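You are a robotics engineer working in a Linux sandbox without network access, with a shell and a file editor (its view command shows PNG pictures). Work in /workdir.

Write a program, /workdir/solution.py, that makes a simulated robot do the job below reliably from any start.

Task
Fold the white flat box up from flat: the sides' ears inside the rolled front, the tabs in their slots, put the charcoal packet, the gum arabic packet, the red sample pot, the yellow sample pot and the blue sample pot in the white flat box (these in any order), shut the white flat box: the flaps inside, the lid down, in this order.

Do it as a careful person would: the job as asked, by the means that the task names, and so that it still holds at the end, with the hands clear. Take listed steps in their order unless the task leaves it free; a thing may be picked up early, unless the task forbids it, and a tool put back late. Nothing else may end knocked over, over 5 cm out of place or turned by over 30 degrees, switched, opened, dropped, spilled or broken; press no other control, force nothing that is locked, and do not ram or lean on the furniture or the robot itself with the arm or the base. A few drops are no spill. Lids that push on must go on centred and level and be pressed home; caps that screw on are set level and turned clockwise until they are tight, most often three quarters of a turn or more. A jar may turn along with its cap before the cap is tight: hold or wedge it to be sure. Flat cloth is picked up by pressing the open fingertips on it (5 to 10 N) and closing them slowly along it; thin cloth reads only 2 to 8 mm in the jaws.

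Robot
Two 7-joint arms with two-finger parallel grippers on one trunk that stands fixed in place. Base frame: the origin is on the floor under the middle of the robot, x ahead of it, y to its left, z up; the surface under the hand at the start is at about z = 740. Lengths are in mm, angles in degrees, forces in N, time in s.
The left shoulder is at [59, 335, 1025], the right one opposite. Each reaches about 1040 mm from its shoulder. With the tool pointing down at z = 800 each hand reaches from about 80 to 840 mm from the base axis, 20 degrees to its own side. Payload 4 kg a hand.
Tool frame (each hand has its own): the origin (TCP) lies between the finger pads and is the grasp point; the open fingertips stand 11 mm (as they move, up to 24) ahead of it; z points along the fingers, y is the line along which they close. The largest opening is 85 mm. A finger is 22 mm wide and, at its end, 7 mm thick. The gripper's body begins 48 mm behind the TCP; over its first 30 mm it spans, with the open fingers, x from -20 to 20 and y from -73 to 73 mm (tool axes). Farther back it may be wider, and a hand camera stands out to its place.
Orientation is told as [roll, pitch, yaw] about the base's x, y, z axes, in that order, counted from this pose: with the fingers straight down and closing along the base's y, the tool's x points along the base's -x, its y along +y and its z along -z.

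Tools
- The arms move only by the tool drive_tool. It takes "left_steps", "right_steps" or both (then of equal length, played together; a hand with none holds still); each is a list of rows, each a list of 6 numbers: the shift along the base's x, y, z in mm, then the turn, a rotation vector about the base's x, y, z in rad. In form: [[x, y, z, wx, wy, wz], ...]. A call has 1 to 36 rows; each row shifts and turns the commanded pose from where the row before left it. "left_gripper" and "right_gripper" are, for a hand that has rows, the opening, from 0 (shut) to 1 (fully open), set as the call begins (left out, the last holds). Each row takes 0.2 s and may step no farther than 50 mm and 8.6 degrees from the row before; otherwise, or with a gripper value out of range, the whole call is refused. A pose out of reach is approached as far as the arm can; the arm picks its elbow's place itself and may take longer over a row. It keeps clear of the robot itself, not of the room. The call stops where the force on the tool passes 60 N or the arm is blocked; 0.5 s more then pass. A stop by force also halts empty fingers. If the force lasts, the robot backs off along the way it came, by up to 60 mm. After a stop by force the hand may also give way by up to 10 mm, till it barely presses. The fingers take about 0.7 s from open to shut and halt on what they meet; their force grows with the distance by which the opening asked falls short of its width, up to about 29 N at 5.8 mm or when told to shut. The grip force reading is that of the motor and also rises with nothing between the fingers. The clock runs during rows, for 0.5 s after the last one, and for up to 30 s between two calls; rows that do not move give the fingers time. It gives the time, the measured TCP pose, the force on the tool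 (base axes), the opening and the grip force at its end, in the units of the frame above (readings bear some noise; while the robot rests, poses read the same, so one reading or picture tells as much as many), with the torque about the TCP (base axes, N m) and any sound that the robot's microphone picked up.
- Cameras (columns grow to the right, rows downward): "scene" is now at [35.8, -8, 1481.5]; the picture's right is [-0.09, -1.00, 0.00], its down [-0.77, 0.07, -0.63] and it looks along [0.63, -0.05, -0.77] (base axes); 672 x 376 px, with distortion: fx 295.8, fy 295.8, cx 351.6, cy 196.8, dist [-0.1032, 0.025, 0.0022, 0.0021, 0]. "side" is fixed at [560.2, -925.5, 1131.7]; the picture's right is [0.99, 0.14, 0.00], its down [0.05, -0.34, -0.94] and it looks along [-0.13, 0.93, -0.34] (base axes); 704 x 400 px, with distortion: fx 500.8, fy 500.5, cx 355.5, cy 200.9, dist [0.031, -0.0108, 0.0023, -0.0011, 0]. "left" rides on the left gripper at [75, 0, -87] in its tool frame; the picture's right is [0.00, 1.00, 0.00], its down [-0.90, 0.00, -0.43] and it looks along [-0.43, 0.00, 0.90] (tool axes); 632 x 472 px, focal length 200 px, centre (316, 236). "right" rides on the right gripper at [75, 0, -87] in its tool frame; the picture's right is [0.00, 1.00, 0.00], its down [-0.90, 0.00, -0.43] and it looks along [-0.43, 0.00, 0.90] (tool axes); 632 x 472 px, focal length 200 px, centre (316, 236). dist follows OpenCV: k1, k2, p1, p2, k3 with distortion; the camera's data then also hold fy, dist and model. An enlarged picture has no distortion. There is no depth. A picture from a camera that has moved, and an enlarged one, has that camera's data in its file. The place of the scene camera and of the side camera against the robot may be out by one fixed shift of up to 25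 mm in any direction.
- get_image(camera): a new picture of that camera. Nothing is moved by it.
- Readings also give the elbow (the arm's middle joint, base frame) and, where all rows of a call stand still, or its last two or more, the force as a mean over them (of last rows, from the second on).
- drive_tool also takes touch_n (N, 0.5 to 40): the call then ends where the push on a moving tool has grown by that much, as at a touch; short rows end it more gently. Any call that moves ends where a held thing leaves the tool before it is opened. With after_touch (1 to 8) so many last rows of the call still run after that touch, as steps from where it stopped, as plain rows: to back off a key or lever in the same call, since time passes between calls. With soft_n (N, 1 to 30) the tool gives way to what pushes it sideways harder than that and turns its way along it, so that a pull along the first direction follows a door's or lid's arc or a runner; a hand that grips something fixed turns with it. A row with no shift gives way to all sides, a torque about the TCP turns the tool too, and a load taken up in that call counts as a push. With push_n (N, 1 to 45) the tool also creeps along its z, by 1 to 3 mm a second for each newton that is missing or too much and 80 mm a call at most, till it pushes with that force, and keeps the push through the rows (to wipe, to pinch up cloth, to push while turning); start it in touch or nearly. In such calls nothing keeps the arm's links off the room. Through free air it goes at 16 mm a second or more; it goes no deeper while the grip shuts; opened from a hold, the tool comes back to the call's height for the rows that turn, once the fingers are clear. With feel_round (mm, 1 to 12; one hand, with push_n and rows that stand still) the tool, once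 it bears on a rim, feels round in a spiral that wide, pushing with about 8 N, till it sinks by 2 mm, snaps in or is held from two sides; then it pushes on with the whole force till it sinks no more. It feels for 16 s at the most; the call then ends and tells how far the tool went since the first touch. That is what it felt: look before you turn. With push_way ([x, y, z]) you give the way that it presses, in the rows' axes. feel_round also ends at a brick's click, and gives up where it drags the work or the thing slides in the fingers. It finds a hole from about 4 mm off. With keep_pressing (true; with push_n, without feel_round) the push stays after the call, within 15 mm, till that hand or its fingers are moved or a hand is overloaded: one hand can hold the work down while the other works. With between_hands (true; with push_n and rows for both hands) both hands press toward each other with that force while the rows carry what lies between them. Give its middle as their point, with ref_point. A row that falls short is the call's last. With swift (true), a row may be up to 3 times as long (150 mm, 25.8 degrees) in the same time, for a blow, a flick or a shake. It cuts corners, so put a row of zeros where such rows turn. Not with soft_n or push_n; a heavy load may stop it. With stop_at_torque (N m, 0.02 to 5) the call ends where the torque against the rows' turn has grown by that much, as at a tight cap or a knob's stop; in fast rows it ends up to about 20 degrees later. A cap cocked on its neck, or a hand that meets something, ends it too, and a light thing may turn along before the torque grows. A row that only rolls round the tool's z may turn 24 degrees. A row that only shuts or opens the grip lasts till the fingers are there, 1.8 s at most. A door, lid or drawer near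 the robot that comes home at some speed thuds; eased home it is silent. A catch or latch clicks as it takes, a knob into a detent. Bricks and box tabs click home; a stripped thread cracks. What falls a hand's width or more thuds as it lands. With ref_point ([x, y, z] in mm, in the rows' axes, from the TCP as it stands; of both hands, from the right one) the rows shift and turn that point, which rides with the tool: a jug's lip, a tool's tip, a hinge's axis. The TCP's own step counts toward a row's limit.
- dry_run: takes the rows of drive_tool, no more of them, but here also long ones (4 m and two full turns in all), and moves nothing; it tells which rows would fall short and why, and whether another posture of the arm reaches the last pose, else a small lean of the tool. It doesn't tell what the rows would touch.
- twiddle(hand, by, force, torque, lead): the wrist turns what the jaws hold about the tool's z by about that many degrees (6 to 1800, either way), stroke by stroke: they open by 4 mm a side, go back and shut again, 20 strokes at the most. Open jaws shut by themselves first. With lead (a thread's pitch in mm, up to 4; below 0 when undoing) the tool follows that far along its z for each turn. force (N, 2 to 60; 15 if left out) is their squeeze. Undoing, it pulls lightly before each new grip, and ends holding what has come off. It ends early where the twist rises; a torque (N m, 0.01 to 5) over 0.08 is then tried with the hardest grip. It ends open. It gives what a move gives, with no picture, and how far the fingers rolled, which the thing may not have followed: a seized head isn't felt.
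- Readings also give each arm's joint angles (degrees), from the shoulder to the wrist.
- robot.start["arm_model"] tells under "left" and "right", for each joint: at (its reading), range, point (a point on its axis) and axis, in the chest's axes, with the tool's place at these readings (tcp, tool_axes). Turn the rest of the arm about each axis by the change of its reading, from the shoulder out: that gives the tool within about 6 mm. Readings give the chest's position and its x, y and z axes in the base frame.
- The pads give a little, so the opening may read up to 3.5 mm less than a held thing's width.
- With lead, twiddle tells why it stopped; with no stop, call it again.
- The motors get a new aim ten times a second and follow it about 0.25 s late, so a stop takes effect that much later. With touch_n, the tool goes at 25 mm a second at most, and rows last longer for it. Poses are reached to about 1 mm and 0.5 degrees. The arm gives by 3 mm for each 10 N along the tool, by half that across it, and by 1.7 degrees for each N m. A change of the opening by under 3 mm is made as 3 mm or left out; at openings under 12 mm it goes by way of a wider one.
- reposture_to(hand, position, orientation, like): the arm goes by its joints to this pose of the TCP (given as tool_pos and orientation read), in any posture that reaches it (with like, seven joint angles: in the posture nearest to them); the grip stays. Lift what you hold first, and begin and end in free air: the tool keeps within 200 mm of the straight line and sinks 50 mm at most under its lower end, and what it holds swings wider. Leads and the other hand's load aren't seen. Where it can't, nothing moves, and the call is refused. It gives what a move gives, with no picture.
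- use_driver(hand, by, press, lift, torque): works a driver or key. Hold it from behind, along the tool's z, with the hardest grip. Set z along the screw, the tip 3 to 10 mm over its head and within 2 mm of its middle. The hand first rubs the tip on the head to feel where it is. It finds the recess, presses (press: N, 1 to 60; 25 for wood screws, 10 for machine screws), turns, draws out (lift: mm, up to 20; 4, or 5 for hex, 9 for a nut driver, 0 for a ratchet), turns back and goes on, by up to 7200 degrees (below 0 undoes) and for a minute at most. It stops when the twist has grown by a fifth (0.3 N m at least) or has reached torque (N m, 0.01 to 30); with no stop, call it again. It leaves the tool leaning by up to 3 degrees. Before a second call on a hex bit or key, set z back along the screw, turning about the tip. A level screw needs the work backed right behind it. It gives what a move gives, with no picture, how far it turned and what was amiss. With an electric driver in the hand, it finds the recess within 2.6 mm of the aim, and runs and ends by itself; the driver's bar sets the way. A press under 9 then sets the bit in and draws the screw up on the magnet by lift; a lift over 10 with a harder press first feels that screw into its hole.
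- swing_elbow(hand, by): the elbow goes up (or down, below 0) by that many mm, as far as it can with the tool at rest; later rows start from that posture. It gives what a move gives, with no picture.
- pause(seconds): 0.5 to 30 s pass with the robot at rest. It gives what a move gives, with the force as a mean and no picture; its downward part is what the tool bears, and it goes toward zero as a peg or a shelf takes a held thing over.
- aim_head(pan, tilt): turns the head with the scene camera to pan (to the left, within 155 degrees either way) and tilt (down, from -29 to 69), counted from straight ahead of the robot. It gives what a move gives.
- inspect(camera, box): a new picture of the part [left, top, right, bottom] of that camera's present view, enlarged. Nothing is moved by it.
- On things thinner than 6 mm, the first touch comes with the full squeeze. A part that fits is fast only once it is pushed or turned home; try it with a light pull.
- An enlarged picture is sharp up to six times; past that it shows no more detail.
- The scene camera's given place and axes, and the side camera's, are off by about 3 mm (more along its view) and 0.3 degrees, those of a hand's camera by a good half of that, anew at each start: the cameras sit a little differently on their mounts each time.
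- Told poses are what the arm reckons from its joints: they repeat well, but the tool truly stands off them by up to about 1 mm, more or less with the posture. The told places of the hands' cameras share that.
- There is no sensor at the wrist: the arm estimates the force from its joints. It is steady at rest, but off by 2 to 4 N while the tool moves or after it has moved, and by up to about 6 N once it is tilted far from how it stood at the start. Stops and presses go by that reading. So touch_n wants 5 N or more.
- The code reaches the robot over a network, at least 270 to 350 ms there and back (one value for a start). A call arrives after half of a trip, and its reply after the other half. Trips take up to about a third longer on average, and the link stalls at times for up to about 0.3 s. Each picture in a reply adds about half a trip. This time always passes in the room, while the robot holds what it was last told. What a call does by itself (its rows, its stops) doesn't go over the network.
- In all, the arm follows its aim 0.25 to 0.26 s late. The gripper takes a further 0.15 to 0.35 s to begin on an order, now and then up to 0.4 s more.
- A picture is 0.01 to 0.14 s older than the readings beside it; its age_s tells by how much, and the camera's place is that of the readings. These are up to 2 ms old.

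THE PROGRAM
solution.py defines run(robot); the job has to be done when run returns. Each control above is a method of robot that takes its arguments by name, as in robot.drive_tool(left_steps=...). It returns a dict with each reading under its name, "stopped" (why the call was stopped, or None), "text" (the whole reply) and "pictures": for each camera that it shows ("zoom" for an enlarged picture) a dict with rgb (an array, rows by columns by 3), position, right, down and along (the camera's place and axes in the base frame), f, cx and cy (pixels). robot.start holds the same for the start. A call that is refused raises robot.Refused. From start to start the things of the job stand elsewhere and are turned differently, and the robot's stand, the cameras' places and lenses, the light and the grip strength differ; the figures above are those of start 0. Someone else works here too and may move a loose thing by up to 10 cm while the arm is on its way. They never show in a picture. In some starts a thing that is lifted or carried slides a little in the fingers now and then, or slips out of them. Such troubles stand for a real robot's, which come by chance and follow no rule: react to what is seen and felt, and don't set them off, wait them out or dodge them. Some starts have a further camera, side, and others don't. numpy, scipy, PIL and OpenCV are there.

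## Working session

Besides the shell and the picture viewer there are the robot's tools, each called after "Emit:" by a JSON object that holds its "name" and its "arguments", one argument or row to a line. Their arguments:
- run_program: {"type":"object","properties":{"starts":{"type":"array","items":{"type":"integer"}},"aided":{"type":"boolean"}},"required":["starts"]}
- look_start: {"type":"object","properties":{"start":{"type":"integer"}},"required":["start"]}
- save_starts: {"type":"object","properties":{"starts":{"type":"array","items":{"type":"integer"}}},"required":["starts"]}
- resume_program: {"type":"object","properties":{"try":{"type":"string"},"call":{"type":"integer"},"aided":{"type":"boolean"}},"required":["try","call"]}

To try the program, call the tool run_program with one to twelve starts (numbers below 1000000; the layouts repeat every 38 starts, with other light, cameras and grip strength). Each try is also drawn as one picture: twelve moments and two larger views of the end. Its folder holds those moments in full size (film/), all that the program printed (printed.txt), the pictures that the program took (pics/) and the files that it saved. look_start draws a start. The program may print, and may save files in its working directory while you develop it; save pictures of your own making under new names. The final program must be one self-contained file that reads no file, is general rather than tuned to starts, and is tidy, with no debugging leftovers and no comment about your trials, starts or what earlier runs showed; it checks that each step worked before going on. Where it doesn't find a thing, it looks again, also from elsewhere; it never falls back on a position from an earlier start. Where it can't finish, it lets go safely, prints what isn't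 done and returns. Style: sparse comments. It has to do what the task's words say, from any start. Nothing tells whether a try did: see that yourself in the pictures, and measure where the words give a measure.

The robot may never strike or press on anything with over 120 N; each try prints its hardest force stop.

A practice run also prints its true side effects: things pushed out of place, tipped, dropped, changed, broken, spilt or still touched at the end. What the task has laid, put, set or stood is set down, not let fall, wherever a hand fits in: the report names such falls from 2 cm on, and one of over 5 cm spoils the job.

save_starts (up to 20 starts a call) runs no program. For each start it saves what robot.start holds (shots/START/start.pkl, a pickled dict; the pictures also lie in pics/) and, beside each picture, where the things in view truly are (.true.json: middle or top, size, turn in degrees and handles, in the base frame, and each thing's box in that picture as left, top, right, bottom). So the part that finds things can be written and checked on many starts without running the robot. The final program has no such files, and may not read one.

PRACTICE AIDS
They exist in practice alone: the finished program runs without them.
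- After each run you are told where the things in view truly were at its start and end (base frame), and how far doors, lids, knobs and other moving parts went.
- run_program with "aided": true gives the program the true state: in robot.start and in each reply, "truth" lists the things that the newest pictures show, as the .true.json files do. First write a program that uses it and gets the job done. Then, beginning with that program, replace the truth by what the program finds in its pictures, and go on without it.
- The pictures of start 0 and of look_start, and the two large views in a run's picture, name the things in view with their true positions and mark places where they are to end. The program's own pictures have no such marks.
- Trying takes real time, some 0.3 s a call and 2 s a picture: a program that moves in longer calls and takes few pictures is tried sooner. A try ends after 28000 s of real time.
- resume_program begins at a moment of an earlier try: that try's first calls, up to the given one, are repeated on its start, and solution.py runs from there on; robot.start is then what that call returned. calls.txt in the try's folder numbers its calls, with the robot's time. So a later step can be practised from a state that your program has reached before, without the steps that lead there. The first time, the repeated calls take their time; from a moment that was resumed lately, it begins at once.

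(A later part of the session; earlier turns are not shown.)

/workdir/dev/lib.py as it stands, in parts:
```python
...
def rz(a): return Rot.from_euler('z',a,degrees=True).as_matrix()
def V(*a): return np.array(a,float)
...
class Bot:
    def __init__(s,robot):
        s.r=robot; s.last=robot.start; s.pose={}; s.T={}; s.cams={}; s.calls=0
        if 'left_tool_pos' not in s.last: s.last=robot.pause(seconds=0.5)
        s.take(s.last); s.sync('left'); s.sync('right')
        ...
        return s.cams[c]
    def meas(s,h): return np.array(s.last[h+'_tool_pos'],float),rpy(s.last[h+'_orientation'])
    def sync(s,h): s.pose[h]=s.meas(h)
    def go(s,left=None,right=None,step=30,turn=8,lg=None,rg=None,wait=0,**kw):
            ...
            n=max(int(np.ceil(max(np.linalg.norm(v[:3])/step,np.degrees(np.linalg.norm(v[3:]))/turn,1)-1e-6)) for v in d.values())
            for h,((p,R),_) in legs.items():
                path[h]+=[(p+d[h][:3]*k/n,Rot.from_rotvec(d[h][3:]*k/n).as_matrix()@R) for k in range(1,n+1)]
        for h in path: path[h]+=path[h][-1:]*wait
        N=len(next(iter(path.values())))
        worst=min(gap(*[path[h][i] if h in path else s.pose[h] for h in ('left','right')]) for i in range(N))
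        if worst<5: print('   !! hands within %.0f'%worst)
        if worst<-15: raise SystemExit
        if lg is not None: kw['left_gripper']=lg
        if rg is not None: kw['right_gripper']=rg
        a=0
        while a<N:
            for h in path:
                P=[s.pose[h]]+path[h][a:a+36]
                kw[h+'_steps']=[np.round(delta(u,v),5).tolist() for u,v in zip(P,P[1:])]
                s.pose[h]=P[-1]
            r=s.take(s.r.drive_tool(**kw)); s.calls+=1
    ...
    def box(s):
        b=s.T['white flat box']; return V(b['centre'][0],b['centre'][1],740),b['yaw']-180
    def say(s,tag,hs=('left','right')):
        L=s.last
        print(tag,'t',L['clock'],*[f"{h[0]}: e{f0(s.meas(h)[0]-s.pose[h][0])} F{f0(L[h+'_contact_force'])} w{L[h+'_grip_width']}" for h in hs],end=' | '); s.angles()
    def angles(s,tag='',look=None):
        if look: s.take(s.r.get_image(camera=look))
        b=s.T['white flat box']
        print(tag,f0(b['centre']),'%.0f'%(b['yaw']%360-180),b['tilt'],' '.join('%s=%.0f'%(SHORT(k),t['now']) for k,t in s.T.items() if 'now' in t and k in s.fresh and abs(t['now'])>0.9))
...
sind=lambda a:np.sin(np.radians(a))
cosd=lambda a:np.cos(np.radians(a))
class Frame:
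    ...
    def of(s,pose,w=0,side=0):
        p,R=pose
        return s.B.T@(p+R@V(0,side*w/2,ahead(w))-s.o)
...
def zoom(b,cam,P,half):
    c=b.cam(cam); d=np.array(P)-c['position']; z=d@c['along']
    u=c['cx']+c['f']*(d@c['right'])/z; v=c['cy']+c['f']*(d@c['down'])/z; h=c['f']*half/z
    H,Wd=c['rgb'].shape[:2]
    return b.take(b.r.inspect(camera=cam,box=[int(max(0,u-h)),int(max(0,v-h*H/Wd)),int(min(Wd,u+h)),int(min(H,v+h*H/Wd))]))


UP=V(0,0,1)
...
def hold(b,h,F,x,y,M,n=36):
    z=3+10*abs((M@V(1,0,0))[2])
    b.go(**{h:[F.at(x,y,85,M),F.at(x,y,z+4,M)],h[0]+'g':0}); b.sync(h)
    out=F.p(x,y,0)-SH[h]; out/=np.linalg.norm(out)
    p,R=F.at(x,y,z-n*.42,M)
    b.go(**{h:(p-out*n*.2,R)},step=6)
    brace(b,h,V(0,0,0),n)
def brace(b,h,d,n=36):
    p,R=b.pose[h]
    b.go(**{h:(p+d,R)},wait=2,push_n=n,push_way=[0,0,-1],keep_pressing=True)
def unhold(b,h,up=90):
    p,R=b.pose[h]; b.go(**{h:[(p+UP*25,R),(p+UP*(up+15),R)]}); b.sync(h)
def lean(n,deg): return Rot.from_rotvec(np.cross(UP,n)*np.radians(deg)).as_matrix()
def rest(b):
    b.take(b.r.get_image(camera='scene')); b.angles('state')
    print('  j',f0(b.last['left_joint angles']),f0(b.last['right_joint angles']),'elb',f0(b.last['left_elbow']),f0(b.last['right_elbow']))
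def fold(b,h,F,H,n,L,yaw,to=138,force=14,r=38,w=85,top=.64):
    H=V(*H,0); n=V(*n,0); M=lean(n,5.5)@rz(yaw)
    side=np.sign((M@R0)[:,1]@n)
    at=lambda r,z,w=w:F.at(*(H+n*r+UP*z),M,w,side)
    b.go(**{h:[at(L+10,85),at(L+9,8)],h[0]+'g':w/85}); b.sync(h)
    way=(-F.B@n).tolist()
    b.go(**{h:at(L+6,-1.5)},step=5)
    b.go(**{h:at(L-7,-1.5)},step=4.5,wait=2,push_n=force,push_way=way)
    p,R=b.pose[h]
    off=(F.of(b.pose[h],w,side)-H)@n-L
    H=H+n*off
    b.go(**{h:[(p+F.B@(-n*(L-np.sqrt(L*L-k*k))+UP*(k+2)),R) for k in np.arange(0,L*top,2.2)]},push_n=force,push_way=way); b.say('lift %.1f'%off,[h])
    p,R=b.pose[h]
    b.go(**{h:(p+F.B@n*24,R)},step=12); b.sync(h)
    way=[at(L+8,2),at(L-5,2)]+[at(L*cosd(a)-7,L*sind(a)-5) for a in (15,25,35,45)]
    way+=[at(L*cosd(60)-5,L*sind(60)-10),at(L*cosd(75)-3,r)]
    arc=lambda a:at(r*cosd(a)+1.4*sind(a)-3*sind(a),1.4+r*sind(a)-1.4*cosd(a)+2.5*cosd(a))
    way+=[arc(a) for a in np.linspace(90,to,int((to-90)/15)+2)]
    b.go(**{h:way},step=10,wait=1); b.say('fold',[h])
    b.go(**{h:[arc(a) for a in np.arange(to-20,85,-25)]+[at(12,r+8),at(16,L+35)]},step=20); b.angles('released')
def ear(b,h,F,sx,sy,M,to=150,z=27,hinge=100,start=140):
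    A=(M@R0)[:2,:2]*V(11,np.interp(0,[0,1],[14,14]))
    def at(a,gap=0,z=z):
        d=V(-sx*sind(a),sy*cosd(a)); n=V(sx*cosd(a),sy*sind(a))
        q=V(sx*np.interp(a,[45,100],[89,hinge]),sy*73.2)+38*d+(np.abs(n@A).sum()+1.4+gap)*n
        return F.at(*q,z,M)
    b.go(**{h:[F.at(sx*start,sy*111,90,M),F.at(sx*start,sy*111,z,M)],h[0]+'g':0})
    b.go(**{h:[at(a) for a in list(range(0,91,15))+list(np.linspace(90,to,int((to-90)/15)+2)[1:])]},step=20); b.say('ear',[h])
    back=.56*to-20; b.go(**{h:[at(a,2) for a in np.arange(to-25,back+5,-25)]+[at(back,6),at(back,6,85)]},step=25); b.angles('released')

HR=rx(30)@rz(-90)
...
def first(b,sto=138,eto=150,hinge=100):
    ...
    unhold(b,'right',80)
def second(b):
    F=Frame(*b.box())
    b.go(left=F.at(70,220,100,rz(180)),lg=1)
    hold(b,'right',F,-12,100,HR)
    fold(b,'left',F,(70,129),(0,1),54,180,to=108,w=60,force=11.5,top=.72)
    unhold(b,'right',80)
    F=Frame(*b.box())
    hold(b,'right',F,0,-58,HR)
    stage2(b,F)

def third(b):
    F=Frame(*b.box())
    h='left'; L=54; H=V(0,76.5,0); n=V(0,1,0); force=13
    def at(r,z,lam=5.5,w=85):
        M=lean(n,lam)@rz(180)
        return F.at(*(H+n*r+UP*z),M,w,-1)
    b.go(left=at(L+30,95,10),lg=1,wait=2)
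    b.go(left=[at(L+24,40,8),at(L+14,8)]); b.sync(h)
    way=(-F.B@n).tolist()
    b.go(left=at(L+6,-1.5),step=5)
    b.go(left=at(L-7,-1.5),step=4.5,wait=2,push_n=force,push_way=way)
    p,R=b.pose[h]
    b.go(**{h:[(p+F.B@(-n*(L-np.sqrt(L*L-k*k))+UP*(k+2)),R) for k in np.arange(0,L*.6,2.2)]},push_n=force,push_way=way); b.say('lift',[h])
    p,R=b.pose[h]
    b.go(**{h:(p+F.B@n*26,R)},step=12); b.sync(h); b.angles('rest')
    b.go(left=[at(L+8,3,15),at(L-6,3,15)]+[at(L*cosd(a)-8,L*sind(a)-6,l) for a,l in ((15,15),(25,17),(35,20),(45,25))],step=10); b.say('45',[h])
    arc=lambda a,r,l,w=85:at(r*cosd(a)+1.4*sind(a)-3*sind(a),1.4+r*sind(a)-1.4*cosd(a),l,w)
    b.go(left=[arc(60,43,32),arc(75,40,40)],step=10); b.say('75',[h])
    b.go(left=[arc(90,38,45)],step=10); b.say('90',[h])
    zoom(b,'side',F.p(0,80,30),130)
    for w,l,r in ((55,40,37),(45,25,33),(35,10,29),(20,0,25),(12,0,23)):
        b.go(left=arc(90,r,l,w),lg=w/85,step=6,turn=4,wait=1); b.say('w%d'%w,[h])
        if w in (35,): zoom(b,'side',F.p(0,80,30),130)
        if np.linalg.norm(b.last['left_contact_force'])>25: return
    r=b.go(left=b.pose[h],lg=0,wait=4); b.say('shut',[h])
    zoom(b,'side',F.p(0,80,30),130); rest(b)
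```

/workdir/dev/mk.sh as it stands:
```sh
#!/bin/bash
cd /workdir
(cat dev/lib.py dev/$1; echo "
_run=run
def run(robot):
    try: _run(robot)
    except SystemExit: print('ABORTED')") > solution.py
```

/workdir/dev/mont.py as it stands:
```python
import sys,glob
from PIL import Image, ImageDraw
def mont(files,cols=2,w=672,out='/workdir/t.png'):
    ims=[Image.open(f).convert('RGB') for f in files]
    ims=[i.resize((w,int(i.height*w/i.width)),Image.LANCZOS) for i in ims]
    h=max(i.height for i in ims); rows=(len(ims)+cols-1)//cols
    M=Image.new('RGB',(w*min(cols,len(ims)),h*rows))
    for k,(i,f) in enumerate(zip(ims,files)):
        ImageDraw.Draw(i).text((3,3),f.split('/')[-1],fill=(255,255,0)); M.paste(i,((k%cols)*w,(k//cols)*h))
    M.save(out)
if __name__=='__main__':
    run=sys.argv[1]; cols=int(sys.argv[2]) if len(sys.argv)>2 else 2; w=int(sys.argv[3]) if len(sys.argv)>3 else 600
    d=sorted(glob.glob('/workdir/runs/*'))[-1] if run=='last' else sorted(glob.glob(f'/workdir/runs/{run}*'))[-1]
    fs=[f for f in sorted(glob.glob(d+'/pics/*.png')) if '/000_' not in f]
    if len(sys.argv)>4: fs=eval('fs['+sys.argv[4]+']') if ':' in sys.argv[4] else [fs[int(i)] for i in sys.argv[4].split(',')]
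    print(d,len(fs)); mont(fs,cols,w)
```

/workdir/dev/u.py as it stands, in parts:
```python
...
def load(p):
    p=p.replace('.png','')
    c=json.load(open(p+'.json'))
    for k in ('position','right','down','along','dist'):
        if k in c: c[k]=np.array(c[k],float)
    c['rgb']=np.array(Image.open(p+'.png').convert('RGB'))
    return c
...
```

Emit:
{"name": "run_program", "arguments": {
  "starts": [36,15,2],
  "aided": true
}}

```text
start 36: the program ran to its end; ended at 141 s after 64 calls; force stops 0; side effects: set box is still touched; set box front is still touched; set box inner is still touched; picture: runs/024_start36/film.png
truly, at the start (base frame, mm): white flat box middle [551.0, 45.0, 741.0], turned 176.0 degrees; charcoal packet middle [614.0, -364.0, 757.0], turned -25.0 degrees; white flat box inside top [551.0, 43.0, 743.0], turned 176.0 degrees; gum arabic packet middle [569.0, -459.0, 758.0], turned -25.0 degrees; sample pot middle [644.0, 337.0, 763.0], turned -93.0 degrees; sample pot middle [565.0, 340.0, 763.0], turned -93.0 degrees; sample pot middle [485.0, 344.0, 763.0], turned -93.0 degrees; white flat box inner wall middle [563.0, 204.0, 741.0], turned to -0.0 degrees (shut 90.0, open 0.0); white flat box right front ear middle [445.0, 156.0, 741.0], turned to -0.0 degrees (shut 90.0, open 0.0); white flat box wall top middle [561.0, 176.0, 741.0], turned to -0.0 degrees (shut 90.0, open 0.0); white flat box front wall middle [559.0, 147.0, 741.0], turned to -0.0 degrees (shut 90.0, open 0.0); jar board middle [565.0, 340.0, 744.0], turned -93.0 degrees; white flat box right lid wing middle [433.0, -149.0, 741.0], turned to 0.0 degrees (shut 90.0, open 0.0); white flat box right back ear middle [430.0,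 -48.0, 741.0], turned to 0.0 degrees (shut 90.0, open 0.0); white flat box lid middle [537.0, -154.0, 741.0], turned to 0.0 degrees (shut 90.0, open 0.0); white flat box back wall middle [544.0, -57.0, 741.0], turned to -0.0 degrees (shut 90.0, open 0.0)
truly, at the end (base frame, mm): white flat box middle [550.0, 43.0, 741.0], turned 176.0 degrees; charcoal packet middle [614.0, -364.0, 757.0], turned -25.0 degrees; white flat box inside top [550.0, 41.0, 743.0], turned 176.0 degrees; gum arabic packet middle [569.0, -459.0, 758.0], turned -25.0 degrees; sample pot middle [644.0, 337.0, 763.0], turned -93.0 degrees; sample pot middle [565.0, 340.0, 763.0], turned -93.0 degrees; sample pot middle [485.0, 344.0, 763.0], turned -93.0 degrees; white flat box wall top middle [555.0, 106.0, 794.0], turned to 12.2 degrees (shut 90.0, open 0.0); white flat box inner wall middle [553.0, 80.0, 798.0], turned to 63.0 degrees (shut 90.0, open 0.0); white flat box back wall middle [543.0, -59.0, 742.0], turned to 0.6 degrees (shut 90.0, open 0.0); white flat box front wall middle [555.0, 114.0, 767.0], turned to 103.0 degrees (shut 90.0, open 0.0); white flat box left front ear middle [633.0, 88.0, 772.0], turned to 140.2 degrees (shut 90.0, open 0.0); white flat box right front ear middle [474.0, 99.0, 772.0], turned to 139.8 degrees (shut 90.0, open 0.0); white flat box right back ear middle [446.0, -52.0, 765.0], turned to -0.8 degrees (shut 90.0, open 0.0); white flat box left back ear middle [641.0, -65.0, 765.0], turned to -1.2 degrees (shut 90.0, open 0.0); white flat box right side middle [453.0, 50.0, 766.0], turned to 70.9 degrees (shut 90.0, open 0.0)
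truly, parts that move: white flat box inner wall turns from 90 (shut) to 0 (open) degrees: -0 at the start, -1.6 to 153.3 on the way, 63 at the end; white flat box right front ear turns from 90 (shut) to 0 (open) degrees: -0 at the start, -3.8 to 139.8 on the way, 139.8 at the end; white flat box wall top turns from 90 (shut) to 0 (open) degrees: -0 at the start, -0 to 17.2 on the way, 12.2 at the end; white flat box front wall turns from 90 (shut) to 0 (open) degrees: -0 at the start, -0.1 to 103.1 on the way, 103 at the end; white flat box right lid wing turns from 90 (shut) to 0 (open) degrees: 0 at the start, 0 to 0 on the way, 0 at the end; white flat box right back ear turns from 90 (shut) to 0 (open) degrees: 0 at the start, -3.8 to 0.3 on the way, -0.8 at the end; white flat box lid turns from 90 (shut) to 0 (open) degrees: 0 at the start, -0.5 to 0 on the way, -0.5 at the end; white flat box back wall turns from 90 (shut) to 0 (open) degrees: -0 at the start, -0.4 to 0.6 on the way, 0.6 at the end
(138, 102, 100)
lift -3.7 t 22.6 l: e(0 0 0) F(-11 2 4) w62.0 |  (553 44 741) -5 0 Nside=38
fold t 28.4 l: e(-2 -1 1) F(-5 -0 5) w61.2 |  (553 44 741) -5 0 Nfe=-4 Nbe=-4 Nside=137
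released (553 44 741) -5 0 Nside=70
lift -4.4 t 41.8 l: e(0 0 0) F(10 1 3) w61.6 |  (551 45 741) -4 0 Nside=70 Fside=42
fold t 47.9 l: e(3 -1 3) F(6 -2 4) w61.2 |  (551 46 741) -4 0 Fbe=-2 Nside=70 Fside=135 Ffe=-2
released (551 46 741) -4 0 Fbe=-1 Nside=70 Fside=70 Ffe=-1
ear t 62.3 l: e(1 -1 -1) F(0 0 1) w0.0 |  (551 46 741) -4 0 Nfe=100 Fbe=-1 Nside=86 Fside=70
released (551 46 741) -4 0 Nfe=50 Fbe=-1 Nside=70 Fside=70
ear t 70.3 l: e(0 -1 -0) F(1 2 -1) w0.0 |  (551 46 741) -4 0 Fbe=-1 Nside=70 Fside=81 Ffe=102
released (551 45 741) -4 0 Fbe=-1 Nside=70 Fside=70 Ffe=52
   (left tool)
lift 1.7 t 92.2 l: e(0 0 0) F(-0 0 -0) w60.3 |  (551 45 742) -4 0 inner=-2 Nfe=50 top=4 Nside=70 Fside=67 Ffe=82
   !! hands within 1
fold t 98.1 l: e(0 1 2) F(-0 1 4) w61.6 |  (551 44 742) -4 0 inner=106 Nfe=59 top=16 Fbe=-1 Nside=69 Fside=68 Ffe=131
   !! hands within 3
released (551 44 742) -4 0 inner=53 Nfe=50 top=8 Nside=69 Fside=62 Ffe=67
   !! hands within -2
st2 t 112.8 l: e(-0 -1 1) F(2 0 2) w0.0 |  (550 44 741) -4 0 inner=153 Nfe=64 top=17 Fbe=-1 Nside=69 Ffe=67
released (550 44 741) -4 0 inner=148 Nfe=65 top=14 Fbe=-1 Nside=58 Fside=59
lift t 126.0 l: e(0 0 0) F(3 10 3) w85.5 |  (550 43 741) -4 0 inner=145 Nfe=89 top=14 front=34 Fbe=-1 Nside=50 Ffe=90
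rest (550 43 741) -4 0 inner=141 Nfe=74 top=14 front=10 Fbe=-1 Nside=48 Ffe=78
45 t 130.6 l: e(1 5 -0) F(2 7 2) w85.5 |  (550 43 741) -4 0 inner=137 Nfe=102 top=14 front=44 Fbe=-1 Nside=45 Ffe=104
75 t 132.1 l: e(1 2 0) F(1 6 3) w85.3 |  (550 43 741) -4 0 inner=71 Nfe=92 top=6 front=73 Fbe=-1 Nside=56 Ffe=92
90 t 133.1 l: e(1 3 1) F(4 5 2) w85.3 |  (550 43 741) -4 0 inner=66 Nfe=102 top=5 front=85 Fbe=-1 Nside=58 Ffe=103
w55 t 135.2 l: e(1 0 2) F(3 1 5) w55.6 |  (550 43 741) -4 0 inner=62 Nfe=110 top=5 front=92 Fbe=-1 Nside=59 Ffe=111
w45 t 137.0 l: e(0 -6 9) F(2 -4 14) w47.2 |  (550 43 741) -4 0 inner=65 Nfe=130 top=5 front=101 Fbe=-1 Nside=66 Ffe=130
   (left tool)
w35 t 140.2 l: e(0 0 0) F(-7 -3 42) w36.8 |  (550 43 741) -4 0 inner=63 Nfe=139 top=11 front=103 Fbe=-1 Nside=70 Ffe=139

start 15: the program ran to its end; ended at 152 s after 69 calls; force stops 0; side effects: set box is still touched; set box front is still touched; set box inner is still touched; picture: runs/024_start15/film.png
truly, at the start (base frame, mm): white flat box middle [550.0, -16.0, 741.0], turned -179.0 degrees; charcoal packet middle [603.0, -403.0, 757.0], turned -92.0 degrees; white flat box inside top [550.0, -18.0, 743.0], turned -179.0 degrees; gum arabic packet middle [498.0, -399.0, 758.0], turned -92.0 degrees; sample pot middle [634.0, 295.0, 763.0], turned -90.0 degrees; sample pot middle [554.0, 295.0, 763.0], turned -90.0 degrees; sample pot middle [474.0, 294.0, 763.0], turned -90.0 degrees; white flat box inner wall middle [547.0, 144.0, 741.0], turned to -0.0 degrees (shut 90.0, open 0.0); jar board middle [554.0, 295.0, 744.0], turned -90.0 degrees; white flat box wall top middle [547.0, 115.0, 741.0], turned to -0.0 degrees (shut 90.0, open 0.0); white flat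 box front wall middle [548.0, 86.0, 741.0], turned to -0.0 degrees (shut 90.0, open 0.0); white flat box right front ear middle [433.0, 85.0, 741.0], turned to -0.0 degrees (shut 90.0, open 0.0); white flat box left front ear middle [662.0, 89.0, 741.0], turned to -0.0 degrees (shut 90.0, open 0.0); white flat box right back ear middle [437.0, -120.0, 741.0], turned to 0.0 degrees (shut 90.0, open 0.0); white flat box right lid wing middle [449.0, -220.0, 741.0], turned to 0.0 degrees (shut 90.0, open 0.0); white flat box right side middle [435.0, -18.0, 741.0], turned to 0.0 degrees (shut 90.0, open 0.0)
truly, at the end (base frame, mm): white flat box middle [546.0, -20.0, 741.0], turned -179.0 degrees; charcoal packet middle [603.0, -403.0, 757.0], turned -92.0 degrees; white flat box inside top [546.0, -21.0, 743.0], turned -179.0 degrees; gum arabic packet middle [498.0, -399.0, 758.0], turned -92.0 degrees; sample pot middle [634.0, 295.0, 763.0], turned -90.0 degrees; sample pot middle [554.0, 295.0, 763.0], turned -90.0 degrees; sample pot middle [474.0, 294.0, 763.0], turned -90.0 degrees; white flat box inner wall middle [545.0, 39.0, 790.0], turned to 28.0 degrees (shut 90.0, open 0.0); white flat box wall top middle [545.0, 67.0, 792.0], turned to 83.6 degrees (shut 90.0, open 0.0); white flat box front wall middle [545.0, 64.0, 766.0], turned to 74.9 degrees (shut 90.0, open 0.0); white flat box back wall middle [547.0, -122.0, 741.0], turned to 0.3 degrees (shut 90.0, open 0.0); white flat box left front ear middle [604.0, 55.0, 766.0], turned to 89.1 degrees (shut 90.0, open 0.0); white flat box right front ear middle [485.0, 53.0, 767.0], turned to 88.8 degrees (shut 90.0, open 0.0); white flat box right back ear middle [454.0, -122.0, 767.0], turned to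 -8.8 degrees (shut 90.0, open 0.0); white flat box left back ear middle [638.0, -120.0, 767.0], turned to -4.3 degrees (shut 90.0, open 0.0); white flat box right side middle [457.0, -21.0, 767.0], turned to 90.0 degrees (shut 90.0, open 0.0)
truly, parts that move: white flat box inner wall turns from 90 (shut) to 0 (open) degrees: -0 at the start, -0 to 28 on the way, 28 at the end; white flat box wall top turns from 90 (shut) to 0 (open) degrees: -0 at the start, -0 to 155.4 on the way, 83.6 at the end; white flat box front wall turns from 90 (shut) to 0 (open) degrees: -0 at the start, -0.1 to 86 on the way, 74.9 at the end; white flat box right front ear turns from 90 (shut) to 0 (open) degrees: -0 at the start, -20.2 to 102.9 on the way, 88.8 at the end; white flat box left front ear turns from 90 (shut) to 0 (open) degrees: -0 at the start, -13.9 to 129.7 on the way, 89.1 at the end; white flat box right back ear turns from 90 (shut) to 0 (open) degrees: 0 at the start, -20.1 to 0.2 on the way, -8.8 at the end; white flat box right lid wing turns from 90 (shut) to 0 (open) degrees: 0 at the start, 0 to 0 on the way, -0 at the end; white flat box right side turns from 90 (shut) to 0 (open) degrees: 0 at the start, 0 to 144.7 on the way, 90 at the end
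sed (548 -15 741) 2 0 Ffe=-4 Nbe=-9 Nside=74 Fbe=-4 Fside=73
ear t 62.9 l: e(1 1 -0) F(-1 1 -0) w0.0 |  (548 -15 741) 2 0 Nfe=100 Nbe=-9 Nside=89 Fbe=-4 Fside=73
released (548 -15 741) 2 0 Nfe=50 Nbe=-9 Nside=74 Fbe=-4 Fside=73
ear t 71.2 l: e(0 1 -0) F(0 1 -0) w0.0 |  (548 -15 741) 3 0 Ffe=102 Nbe=-9 Nside=74 Fbe=-4 Fside=88
released (548 -15 741) 3 0 Ffe=51 Nbe=-9 Nside=74 Fbe=-4 Fside=73
   (left tool)
lift -0.9 t 94.9 l: e(0 0 0) F(-2 8 2) w61.2 |  (546 -18 742) 1 0 inner=16 top=30 Nfe=50 Ffe=64 Nside=74 Fside=73
   (left tool)
   !! hands within 2
fold t 101.8 l: e(0 3 2) F(-2 4 4) w60.5 |  (546 -18 742) 1 0 inner=13 top=88 Nfe=50 Ffe=130 Nside=74 Fbe=-4 Fside=68
   !! hands within 3
released (546 -18 742) 1 0 inner=3 top=43 Nfe=50 Ffe=66 Nbe=-9 Nside=74 Fside=65
   !! hands within -2
st2 t 117.7 l: e(-0 1 2) F(-2 2 2) w0.0 |  (545 -18 741) 1 0 inner=10 top=155 Nfe=98 Ffe=97 Nbe=-9 Nside=76 Fbe=-4
released (545 -18 741) 1 0 inner=4 top=81 Nfe=52 Nbe=-9 Nside=69 Fbe=-4 Fside=65
lift t 130.8 l: e(0 0 0) F(-1 10 2) w85.8 |  (546 -20 741) 1 0 inner=3 top=82 front=38 Nfe=65 Ffe=68 Nbe=-9 Nside=69 Fbe=-4
rest (546 -20 741) 1 0 inner=3 top=81 front=15 Nfe=52 Ffe=66 Nbe=-9 Nside=69 Fbe=-4
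45 t 135.5 l: e(0 1 -0) F(-2 1 -3) w85.0 |  (546 -20 743) 1 1 inner=3 top=75 front=44 Nfe=67 Ffe=68 Nbe=-9 Nside=68 back=1 Fbe=-4
75 t 136.9 l: e(1 2 1) F(-1 4 -3) w85.0 |  (546 -20 741) 1 0 inner=2 top=65 front=72 Nfe=88 Ffe=89 Nbe=-9 Nside=68 Fbe=-4
90 t 138.0 l: e(2 3 3) F(-2 5 1) w85.0 |  (546 -20 741) 1 0 inner=2 top=56 front=86 Nfe=103 Ffe=105 Nbe=-9 Nside=68 Fbe=-4
w55 t 140.9 l: e(2 7 1) F(-0 6 0) w61.6 |  (546 -20 741) 1 0 inner=4 top=65 front=75 Nfe=90 Ffe=93 Nbe=-9 Nside=71 Fbe=-4
w45 t 143.2 l: e(2 4 4) F(0 6 6) w59.1 |  (546 -20 741) 1 0 inner=9 top=76 front=75 Nfe=97 Ffe=104 Nbe=-9 Nside=78 Fbe=-4
w35 t 145.1 l: e(2 -1 7) F(1 1 9) w57.0 |  (546 -20 741) 1 0 inner=11 top=87 front=77 Nfe=99 Ffe=114 Nbe=-9 Nside=87 Fbe=-4
w20 t 147.8 l: e(2 -4 8) F(0 -2 11) w56.7 |  (546 -20 741) 1 0 inner=24 top=86 front=76 Nfe=89 Ffe=107 Nbe=-9 Fbe=-4 Fside=92
w12 t 149.0 l: e(2 -8 10) F(2 -8 13) w56.3 |  (546 -20 741) 1 0 inner=25 top=86 front=76 Nfe=89 Ffe=94 Nbe=-9 Fbe=-4 Fside=91
shut t 150.9 l: e(2 -7 10) F(2 -8 14) w56.3 |  (546 -20 741) 1 0 inner=27 top=84 front=75 Nfe=89 Ffe=89 Nbe=-9 Nside=90 Fbe=-4
state (546 -20 741) 1 0 inner=28 top=84 front=75 Nfe=89 Ffe=89 Nbe=-9 Nside=90 Fbe=-4
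  j (58 59 57 82 -53 67 5) (-10 55 -31 97 -11 28 92) elb (258 24 1235) (395 -393 1271)

start 2: the program ran to its end; ended at 154 s after 69 calls; force stops 0; side effects: set box is still touched; set box inner is still touched; picture: runs/024_start2/film.png
truly, at the start (base frame, mm): white flat box middle [531.0, -18.0, 741.0], turned 177.0 degrees; charcoal packet middle [529.0, -405.0, 757.0], turned -85.0 degrees; white flat box inside top [530.0, -19.0, 743.0], turned 177.0 degrees; gum arabic packet middle [424.0, -414.0, 758.0], turned -85.0 degrees; sample pot middle [581.0, 272.0, 763.0], turned -117.0 degrees; sample pot middle [509.0, 308.0, 763.0], turned -117.0 degrees; sample pot middle [438.0, 344.0, 763.0], turned -117.0 degrees; white flat box inner wall middle [538.0, 142.0, 741.0], turned to -0.0 degrees (shut 90.0, open 0.0); white flat box wall top middle [536.0, 113.0, 741.0], turned to -0.0 degrees (shut 90.0, open 0.0); jar board middle [509.0, 308.0, 744.0], turned -117.0 degrees; white flat box front wall middle [535.0, 84.0, 741.0], turned to -0.0 degrees (shut 90.0, open 0.0); white flat box right front ear middle [421.0, 90.0, 741.0], turned to -0.0 degrees (shut 90.0, open 0.0); white flat box right back ear middle [412.0, -114.0, 741.0], turned to 0.0 degrees (shut 90.0, open 0.0); white flat box right lid wing middle [418.0, -215.0, 741.0], turned to 0.0 degrees (shut 90.0, open 0.0); white flat box back wall middle [526.0, -120.0, 741.0], turned to -0.0 degrees (shut 90.0, open 0.0); white flat box left front ear middle [649.0, 80.0, 741.0], turned to -0.0 degrees (shut 90.0, open 0.0)
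truly, at the end (base frame, mm): white flat box middle [531.0, -23.0, 741.0], turned 177.0 degrees; charcoal packet middle [529.0, -405.0, 757.0], turned -85.0 degrees; white flat box inside top [530.0, -25.0, 743.0], turned 177.0 degrees; gum arabic packet middle [424.0, -414.0, 758.0], turned -85.0 degrees; sample pot middle [581.0, 272.0, 763.0], turned -117.0 degrees; sample pot middle [509.0, 308.0, 763.0], turned -117.0 degrees; sample pot middle [438.0, 344.0, 763.0], turned -117.0 degrees; white flat box inner wall middle [536.0, 77.0, 758.0], turned to 7.8 degrees (shut 90.0, open 0.0); white flat box back wall middle [525.0, -125.0, 742.0], turned to 0.9 degrees (shut 90.0, open 0.0); white flat box front wall middle [536.0, 79.0, 741.0], turned to -0.1 degrees (shut 90.0, open 0.0); white flat box right front ear middle [471.0, 54.0, 771.0], turned to 88.8 degrees (shut 90.0, open 0.0); white flat box left front ear middle [601.0, 47.0, 773.0], turned to 88.8 degrees (shut 90.0, open 0.0); white flat box wall top middle [537.0, 101.0, 744.0], turned to 143.3 degrees (shut 90.0, open 0.0); white flat box left back ear middle [629.0, -129.0, 764.0], turned to -16.7 degrees (shut 90.0, open 0.0); white flat box right back ear middle [417.0, -114.0, 764.0], turned to -35.7 degrees (shut 90.0, open 0.0); white flat box right side middle [438.0, -18.0, 767.0], turned to 82.2 degrees (shut 90.0, open 0.0)
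truly, parts that move: white flat box inner wall turns from 90 (shut) to 0 (open) degrees: -0 at the start, -0 to 15.8 on the way, 7.8 at the end; white flat box wall top turns from 90 (shut) to 0 (open) degrees: -0 at the start, -0 to 156.4 on the way, 143.3 at the end; white flat box front wall turns from 90 (shut) to 0 (open) degrees: -0 at the start, -0.1 to 6.3 on the way, -0.1 at the end; white flat box right front ear turns from 90 (shut) to 0 (open) degrees: -0 at the start, -72.7 to 104 on the way, 88.8 at the end; white flat box right back ear turns from 90 (shut) to 0 (open) degrees: 0 at the start, -72.7 to 0.5 on the way, -35.7 at the end; white flat box right lid wing turns from 90 (shut) to 0 (open) degrees: 0 at the start, 0 to 0 on the way, 0 at the end; white flat box back wall turns from 90 (shut) to 0 (open) degrees: -0 at the start, -1.1 to 5.7 on the way, 0.9 at the end; white flat box left front ear turns from 90 (shut) to 0 (open) degrees: -0 at the start, -24.6 to 133.1 on the way, 88.8 at the end
 (531 -17 741) -2 0 Nbe=-36 Ffe=-20 Fbe=-20 Fside=77 Nside=82
ear t 65.0 l: e(0 -0 0) F(0 0 -1) w0.0 |  (531 -17 741) -2 0 Nfe=104 Nbe=-36 Fbe=-20 Fside=77 Nside=92
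released (531 -17 741) -2 0 Nfe=52 Nbe=-36 Fbe=-20 Fside=77 Nside=82
ear t 73.1 l: e(-0 -0 1) F(1 -1 0) w0.0 |  (531 -17 741) -2 0 Nbe=-36 Ffe=102 Fbe=-20 Fside=90 Nside=82
released (531 -17 741) -2 0 Nbe=-36 Ffe=51 Fbe=-20 Fside=77 Nside=82
   (left tool)
lift -0.1 t 96.0 l: e(0 0 0) F(-1 7 4) w61.2 |  (530 -19 742) -4 0 inner=16 top=33 Nfe=52 Nbe=-36 Ffe=65 Fside=74 Nside=82
   (left tool)
   !! hands within 2
fold t 103.1 l: e(1 4 0) F(1 2 4) w60.3 |  (530 -19 742) -4 0 inner=13 top=90 Nfe=52 Ffe=133 Fbe=-19 Fside=72 Nside=82
   !! hands within 4
released (530 -19 742) -4 1 inner=3 top=44 Nfe=52 Nbe=-36 back=-1 Ffe=68 Fside=69 Nside=82
   !! hands within -1
st2 t 119.3 l: e(1 3 1) F(1 3 4) w0.0 |  (530 -19 741) -4 0 inner=10 top=156 Nfe=100 Nbe=-36 Ffe=99 Fbe=-18 Nside=84
released (530 -19 741) -4 0 inner=4 top=82 Nfe=53 Nbe=-36 Fbe=-18 Fside=76 Nside=82
lift t 132.9 l: e(0 0 0) F(2 13 -6) w85.5 |  (530 -24 749) -3 6 inner=4 top=95 front=6 Nfe=52 Nbe=-40 back=6 Ffe=68 Fbe=-17 Nside=88
rest (530 -24 741) -3 0 inner=4 top=82 front=1 Nfe=52 Nbe=-36 Ffe=68 Fbe=-17 Nside=82
45 t 137.6 l: e(1 2 0) F(1 0 0) w85.2 |  (531 -24 741) -3 0 inner=5 top=111 front=6 Nfe=62 Nbe=-36 Ffe=68 Fbe=-17 Nside=84
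75 t 139.0 l: e(0 1 1) F(2 0 1) w85.2 |  (531 -24 741) -3 0 inner=6 top=129 front=4 Nfe=82 Nbe=-36 Ffe=82 Fbe=-17 Nside=84
90 t 140.1 l: e(1 1 1) F(1 -0 2) w85.2 |  (531 -24 741) -3 0 inner=7 top=136 front=3 Nfe=86 Nbe=-36 Ffe=86 Fbe=-17 Nside=84
w55 t 142.3 l: e(1 1 1) F(-0 -3 2) w55.2 |  (531 -24 741) -3 0 inner=7 top=132 Nfe=82 Nbe=-36 Ffe=82 Fbe=-17 Nside=83
w45 t 144.2 l: e(0 1 1) F(-0 -1 3) w45.3 |  (531 -23 741) -3 0 inner=7 top=134 Nfe=83 Nbe=-36 Ffe=83 Fbe=-17 Nside=82
w35 t 146.1 l: e(0 0 1) F(-1 -3 3) w35.7 |  (531 -23 741) -3 0 inner=7 top=136 Nfe=85 Nbe=-36 Ffe=85 Fbe=-17 Nside=82
w20 t 148.3 l: e(0 -0 2) F(0 -2 3) w19.5 |  (531 -23 741) -3 0 inner=7 top=139 Nfe=87 Nbe=-36 Ffe=87 Fbe=-17 Nside=82
w12 t 150.0 l: e(0 -0 1) F(0 -3 2) w12.0 |  (531 -23 741) -3 0 inner=8 top=142 Nfe=88 Nbe=-36 Ffe=88 Fbe=-17 Nside=82
shut t 152.3 l: e(0 1 0) F(2 -2 1) w0.0 |  (531 -23 741) -3 0 inner=8 top=143 Nfe=89 Nbe=-36 Ffe=89 Fbe=-17 Nside=82
state (531 -23 741) -3 0 inner=8 top=143 Nfe=89 Nbe=-36 Ffe=89 Fbe=-17 Nside=82
  j (60 59 56 84 -52 65 11) (-10 52 -31 104 -13 20 89) elb (252 20 1235) (385 -393 1285)
```

```bash
cd /workdir; python3 - <<'EOF'
import sys,glob; sys.path.insert(0,'dev')
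from mont import mont
fs=sorted(glob.glob('runs/024_start15/pics/*zoom.png'))+sorted(glob.glob('runs/024_start36/pics/*zoom.png'))[:1]
print(fs); mont(fs,2,700)
EOF
```

```text
['runs/024_start15/pics/081_zoom.png', 'runs/024_start15/pics/086_zoom.png', 'runs/024_start15/pics/091_zoom.png', 'runs/024_start36/pics/080_zoom.png']
```

View /workdir/t.png

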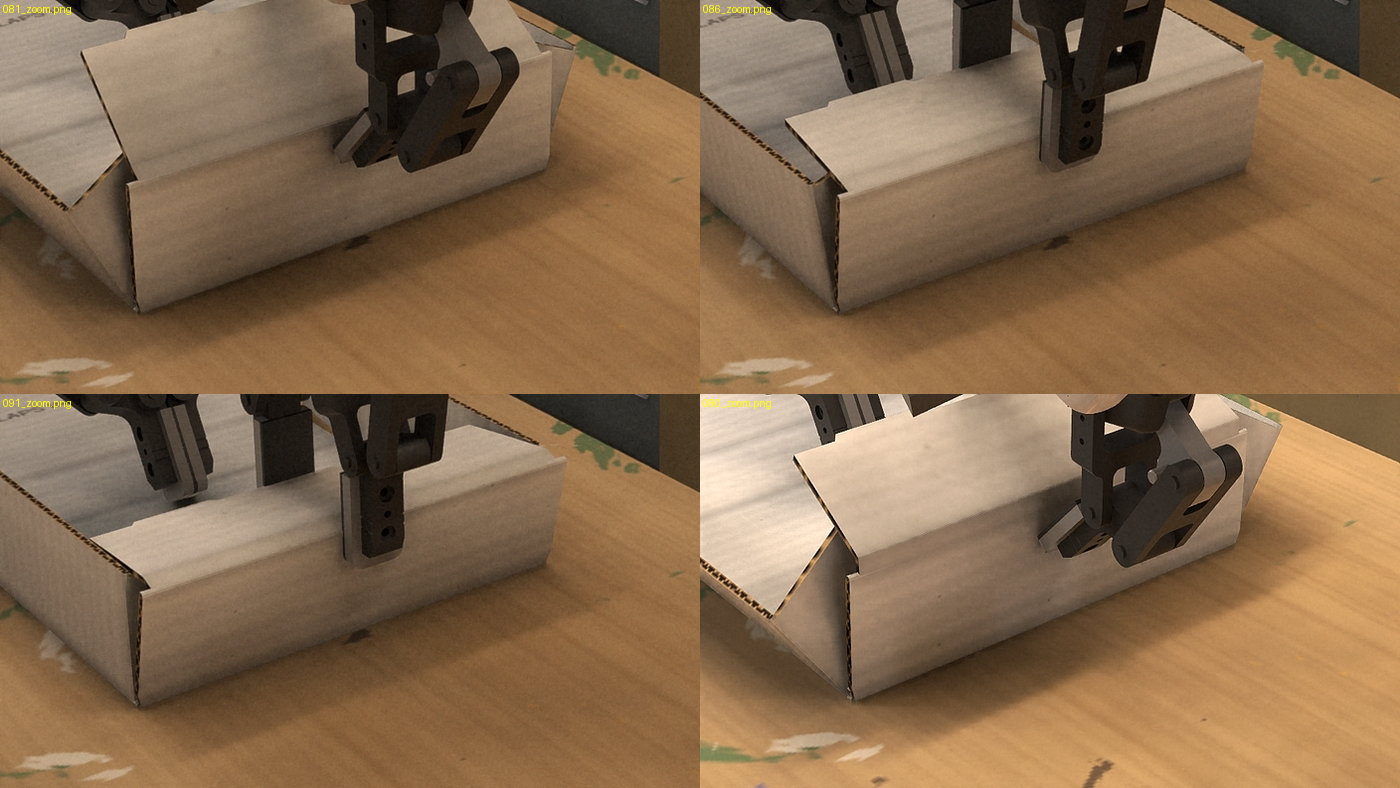

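```bash
cd /workdir; cat > dev/mock.py <<'EOF'
import sys,pickle,json,glob,numpy as np,importlib.util
from scipy.spatial.transform import Rotation as Rot
R0=np.diag([-1.,1,-1])
class Mock:
    class Refused(Exception): pass
    def __init__(s,n):
        s.start=pickle.load(open(f'/workdir/shots/{n}/start.pkl','rb'))
        s.truth=[t for f in glob.glob(f'/workdir/shots/{n}/pics/*.true.json') for t in json.load(open(f))['things']]
        s.start['truth']=s.truth; s.st={k:v for k,v in s.start.items()}; s.st['stopped']=None; s.st['text']=''
    def out(s): return dict(s.st)
    def drive_tool(s,**k):
        n=0
        for h in ('left','right'):
            rows=k.get(h+'_steps')
            if not rows: continue
            n=len(rows); assert n<=36
            p=np.array(s.st[h+'_tool_pos'],float); R=Rot.from_euler('xyz',s.st[h+'_orientation'],degrees=True)
            for r in rows:
                assert np.linalg.norm(r[:3])<=50.01
                p=p+r[:3]; R=Rot.from_rotvec(r[3:])*R
            s.st[h+'_tool_pos']=p.tolist(); s.st[h+'_orientation']=R.as_euler('xyz',degrees=True).tolist()
            if h+'_gripper' in k: assert 0<=k[h+'_gripper']<=1; s.st[h+'_grip_width']=round(85*k[h+'_gripper'],1)
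            s.st[h+'_contact_force']=(-np.array(k['push_way'])*k['push_n']).tolist() if 'push_n' in k else [0,0,0]
        s.st['clock']=round(s.st['clock']+.2*n+.9,1)
        return s.out()
    def reposture_to(s,hand,position,orientation,like=None):
        s.st[hand+'_tool_pos']=list(position); s.st[hand+'_orientation']=list(orientation); return s.out()
    def pause(s,**k): return s.out()
    def aim_head(s,**k): return s.out()
    def get_image(s,**k): return s.out()
    def inspect(s,**k): return s.out()
spec=importlib.util.spec_from_file_location('sol','/workdir/solution.py'); m=importlib.util.module_from_spec(spec); spec.loader.exec_module(m)
m.run(Mock(int(sys.argv[1])))
EOF
python3 - <<'EOF'
s=open('/workdir/dev/lib.py').read()
i=s.index("def fold(")
j=s.index("def ear(")
s=s[:i]+'''def pry(b,h,F,H,n,L,yaw,force=14,w=60,top=.64,lam=5.5):
    H=V(*H,0); n=V(*n,0); M=lean(n,lam)@rz(yaw)
    side=np.sign((M@R0)[:,1]@n)
    at=lambda r,z:F.at(*(H+n*r+UP*z),M,w,side)
    way=(-F.B@n).tolist()
    b.go(**{h:at(L+10,85),h[0]+'g':w/85})
    for attempt in range(3):
        b.go(**{h:at(L+9,8)}); b.sync(h)
        b.go(**{h:at(L+6,-1.5)},step=5)
        b.go(**{h:at(L-7,-1.5)},step=4.5,wait=2,push_n=force,push_way=way)
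        p,R=b.pose[h]
        off=(F.of(b.pose[h],w,side)-H)@n-L
        b.go(**{h:[(p+F.B@(-n*(L-np.sqrt(L*L-k*k))+UP*(k+2)),R) for k in np.arange(0,L*top,2.2)]},push_n=force,push_way=way)
        f=np.array(b.last[h+'_contact_force'])@F.B@n
        q=F.of(b.pose[h],w,side)-H
        b.say('pry off %.1f f %.0f rad %.1f'%(off,f,np.hypot(q@n-off,q[2])-L),[h])
        p,R=b.pose[h]
        b.go(**{h:at(L+10,q[2])},step=12); b.sync(h)
        if f>5: return off
        force+=2
    raise SystemExit
def fold(b,h,F,H,n,L,yaw,to=138,force=14,r=38,w=85,top=.64):
    off=pry(b,h,F,H,n,L,yaw,force,w,top)
    n=V(*n,0); H=V(*H,0)+n*off; M=lean(n,5.5)@rz(yaw)
    side=np.sign((M@R0)[:,1]@n)
    at=lambda r,z,w=w:F.at(*(H+n*r+UP*z),M,w,side)
    way=[at(L+8,2),at(L-5,2)]+[at(L*cosd(a)-7,L*sind(a)-5) for a in (15,25,35,45)]
    way+=[at(L*cosd(60)-5,L*sind(60)-10),at(L*cosd(75)-3,r)]
    arc=lambda a:at(r*cosd(a)+1.4*sind(a)-3*sind(a),1.4+r*sind(a)-1.4*cosd(a)+2.5*cosd(a))
    way+=[arc(a) for a in np.linspace(90,to,int((to-90)/15)+2)]
    b.go(**{h:way},step=10,wait=1); b.say('fold',[h])
    b.go(**{h:[arc(a) for a in np.arange(to-20,85,-25)]+[at(12,r+8),at(16,L+35)]},step=20)
'''+s[j:]
s=s.replace("[at(back,6),at(back,6,85)]},step=25); b.angles('released')","[at(back,6),at(back,6,85)]},step=25)")
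i=s.index("def second(")
s=s[:i]+'''def second(b):
    F=Frame(*b.box()); b.angles('first')
    b.go(left=F.at(70,220,100,rz(180)),lg=50/85)
    hold(b,'right',F,-12,100,HR)
    off=pry(b,'left',F,(70,129),(0,1),54,180,force=12,w=50,top=.72,lam=6.5)
    n=V(0,1,0)
    at=lambda r,z,l:F.at(55,129+r,z,lean(n,l)@rz(180))
    b.go(left=at(80,30,30),lg=0,wait=1); b.angles('rest')
    arc=lambda a,r,l:at(r*cosd(a)+7*sind(a),r*sind(a)-4*cosd(a),l)
    b.go(left=[at(72,6,35),at(54,6,35),at(45,14,35),arc(40,46,35),arc(55,44,35),arc(70,42,35),arc(85,40,35),arc(102,40,35)],step=10,wait=1); b.say('st1',['left'])
    b.go(left=[arc(70,42,35),at(70,40,30),at(80,70,20)],step=20)
    unhold(b,'right',80)
    F=Frame(*b.box())
    hold(b,'right',F,0,-36,HR)
    arc=lambda a,l,r=40,d=0:F.at(0,128.5+r*cosd(a)+(8+d)*sind(a),2.5+r*sind(a)-1.4*cosd(a),lean(n,l)@rz(180))
    b.go(left=[F.at(0,205,50,lean(n,20)@rz(180)),F.at(0,190,24,lean(n,20)@rz(180))])
    b.go(left=[F.at(0,165,28,lean(n,20)@rz(180))]+[arc(a,l) for a,l in ((80,20),(100,20),(120,16),(140,12),(155,10),(168,10))],step=14,wait=1); b.say('st2',['left'])
    b.go(left=[arc(140,10,d=3),arc(110,10,d=3),arc(75,10,d=5),F.at(0,160,80,lean(n,10)@rz(180))],step=20); b.angles('released')
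def third(b):
    F=Frame(*b.box())
    h='left'; L=52.5; n=V(0,1,0)
    def at(y,z,lam,w=85,side=-1): return F.at(0,y,z,lean(n,lam)@rz(180),w,side)
    b.go(left=at(136,75,4,50,0),lg=50/85,wait=1)
    b.go(left=at(131.5,30,4,50,0))
    b.go(left=at(131.5,27,4,0,0),lg=0,wait=3); b.say('pinch',[h])
    way=[]
    for a in (10,20,30,42):
        lam=4-a*.45; c=V(76.5+L*cosd(a),L*sind(a))
        way.append(at(c[0]+2.5+27*sind(lam),c[1]+27*cosd(lam),lam,0,0))
    b.go(left=way,step=8); b.say('lifted',[h])
    b.go(left=[b.pose[h],at(128,52,8,85,0)],lg=1,step=8); b.angles('rest')
    b.go(left=[at(148,25,25),at(140,6,25),at(124,6,25)]+[at(76.5+L*cosd(a)-8,L*sind(a)-6,l) for a,l in ((20,25),(33,30),(45,38))],step=12); b.say('45',[h])
    arc=lambda a,r,l,w=85:at(76.5+r*cosd(a)-1*sind(a),1.4+r*sind(a)-1.4*cosd(a),l,w)
    b.go(left=[arc(60,43,50),arc(76,41,62)],step=10); b.say('75',[h])
    zoom(b,'side',F.p(0,80,30),130)
    for f,r,l,w in ((76,41,62,60),(76,41,58,40),(76,40,38,40),(77,40,22,40),(82,38,8,36),(88,31,0,28),(90,26,0,18)):
        b.go(left=arc(f,r,l,w),lg=w/85,step=6,turn=4,wait=1); b.say('w%d l%d'%(w,l),[h])
        if l in (22,): zoom(b,'side',F.p(0,80,30),130)
        if np.linalg.norm(b.last['left_contact_force'])>30: return
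    r=b.go(left=arc(90,25,0,10),lg=0,wait=4); b.say('shut',[h])
    zoom(b,'side',F.p(0,80,30),130)
    b.go(left=b.pose[h],lg=.4,wait=3)
    b.go(left=at(73,90,0,34,0)); rest(b)
'''
open('/workdir/dev/lib.py','w').write(s)
EOF
cat > dev/e18.py <<'EOF'
def run(robot):
    b=Bot(robot)
    first(b,150,102,98); second(b); third(b)
EOF
dev/mk.sh e18.py; python3 dev/mock.py 36 | cut -c1-90
```

```text
pry off -7.0 f 14 rad 0.3 t 23.1 l: e(0 0 0) F(-14 1 -0) w60.0 |  (551 45 741) -4 0 
fold t 29.7 l: e(0 -0 0) F(0 0 0) w60.0 |  (551 45 741) -4 0 
pry off -7.0 f 14 rad 0.3 t 44.4 l: e(0 0 0) F(14 -1 -0) w60.0 |  (551 45 741) -4 0 
fold t 51.0 l: e(-0 0 0) F(0 0 0) w60.0 |  (551 45 741) -4 0 
ear t 64.3 l: e(0 0 -0) F(0 0 0) w0 |  (551 45 741) -4 0 
ear t 72.4 l: e(0 0 -0) F(0 0 0) w0 |  (551 45 741) -4 0 
first (551 45 741) -4 0 
pry off -7.0 f 12 rad 0.3 t 94.3 l: e(0 0 0) F(1 12 -0) w50.0 |  (551 45 741) -4 0 
rest (551 45 741) -4 0 
st1 t 102.0 l: e(0 -0 0) F(0 0 0) w0 |  (551 45 741) -4 0 
st2 t 116.7 l: e(0 0 -0) F(0 0 0) w0 |  (551 45 741) -4 0 
released (551 45 741) -4 0 
pinch t 123.7 l: e(0 0 -0) F(0 0 0) w0 |  (551 45 741) -4 0 
lifted t 126.2 l: e(0 0 -0) F(0 0 0) w0 |  (551 45 741) -4 0 
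rest (551 45 741) -4 0 
45 t 131.6 l: e(0 0 -0) F(0 0 0) w85 |  (551 45 741) -4 0 
75 t 133.3 l: e(0 0 -0) F(0 0 0) w85 |  (551 45 741) -4 0 
w60 l62 t 135.0 l: e(0 0 -0) F(0 0 0) w60.0 |  (551 45 741) -4 0 
w40 l58 t 136.5 l: e(-0 0 -0) F(0 0 0) w40.0 |  (551 45 741) -4 0 
w40 l38 t 138.6 l: e(-0 -0 -0) F(0 0 0) w40.0 |  (551 45 741) -4 0 
w40 l22 t 140.5 l: e(-0 -0 -0) F(0 0 0) w40.0 |  (551 45 741) -4 0 
w36 l8 t 142.4 l: e(-0 -0 -0) F(0 0 0) w36.0 |  (551 45 741) -4 0 
   !! hands within 1
w28 l0 t 143.9 l: e(0 -0 -0) F(0 0 0) w28.0 |  (551 45 741) -4 0 
w18 l0 t 145.2 l: e(0 -0 -0) F(0 0 0) w18.0 |  (551 45 741) -4 0 
shut t 147.1 l: e(0 -0 -0) F(0 0 0) w0 |  (551 45 741) -4 0 
state (551 45 741) -4 0 
  j (-9 23 -31 87 12 73 156) (4 22 -37 82 13 80 139) elb (216 361 1414) (216 -325 1415)
```

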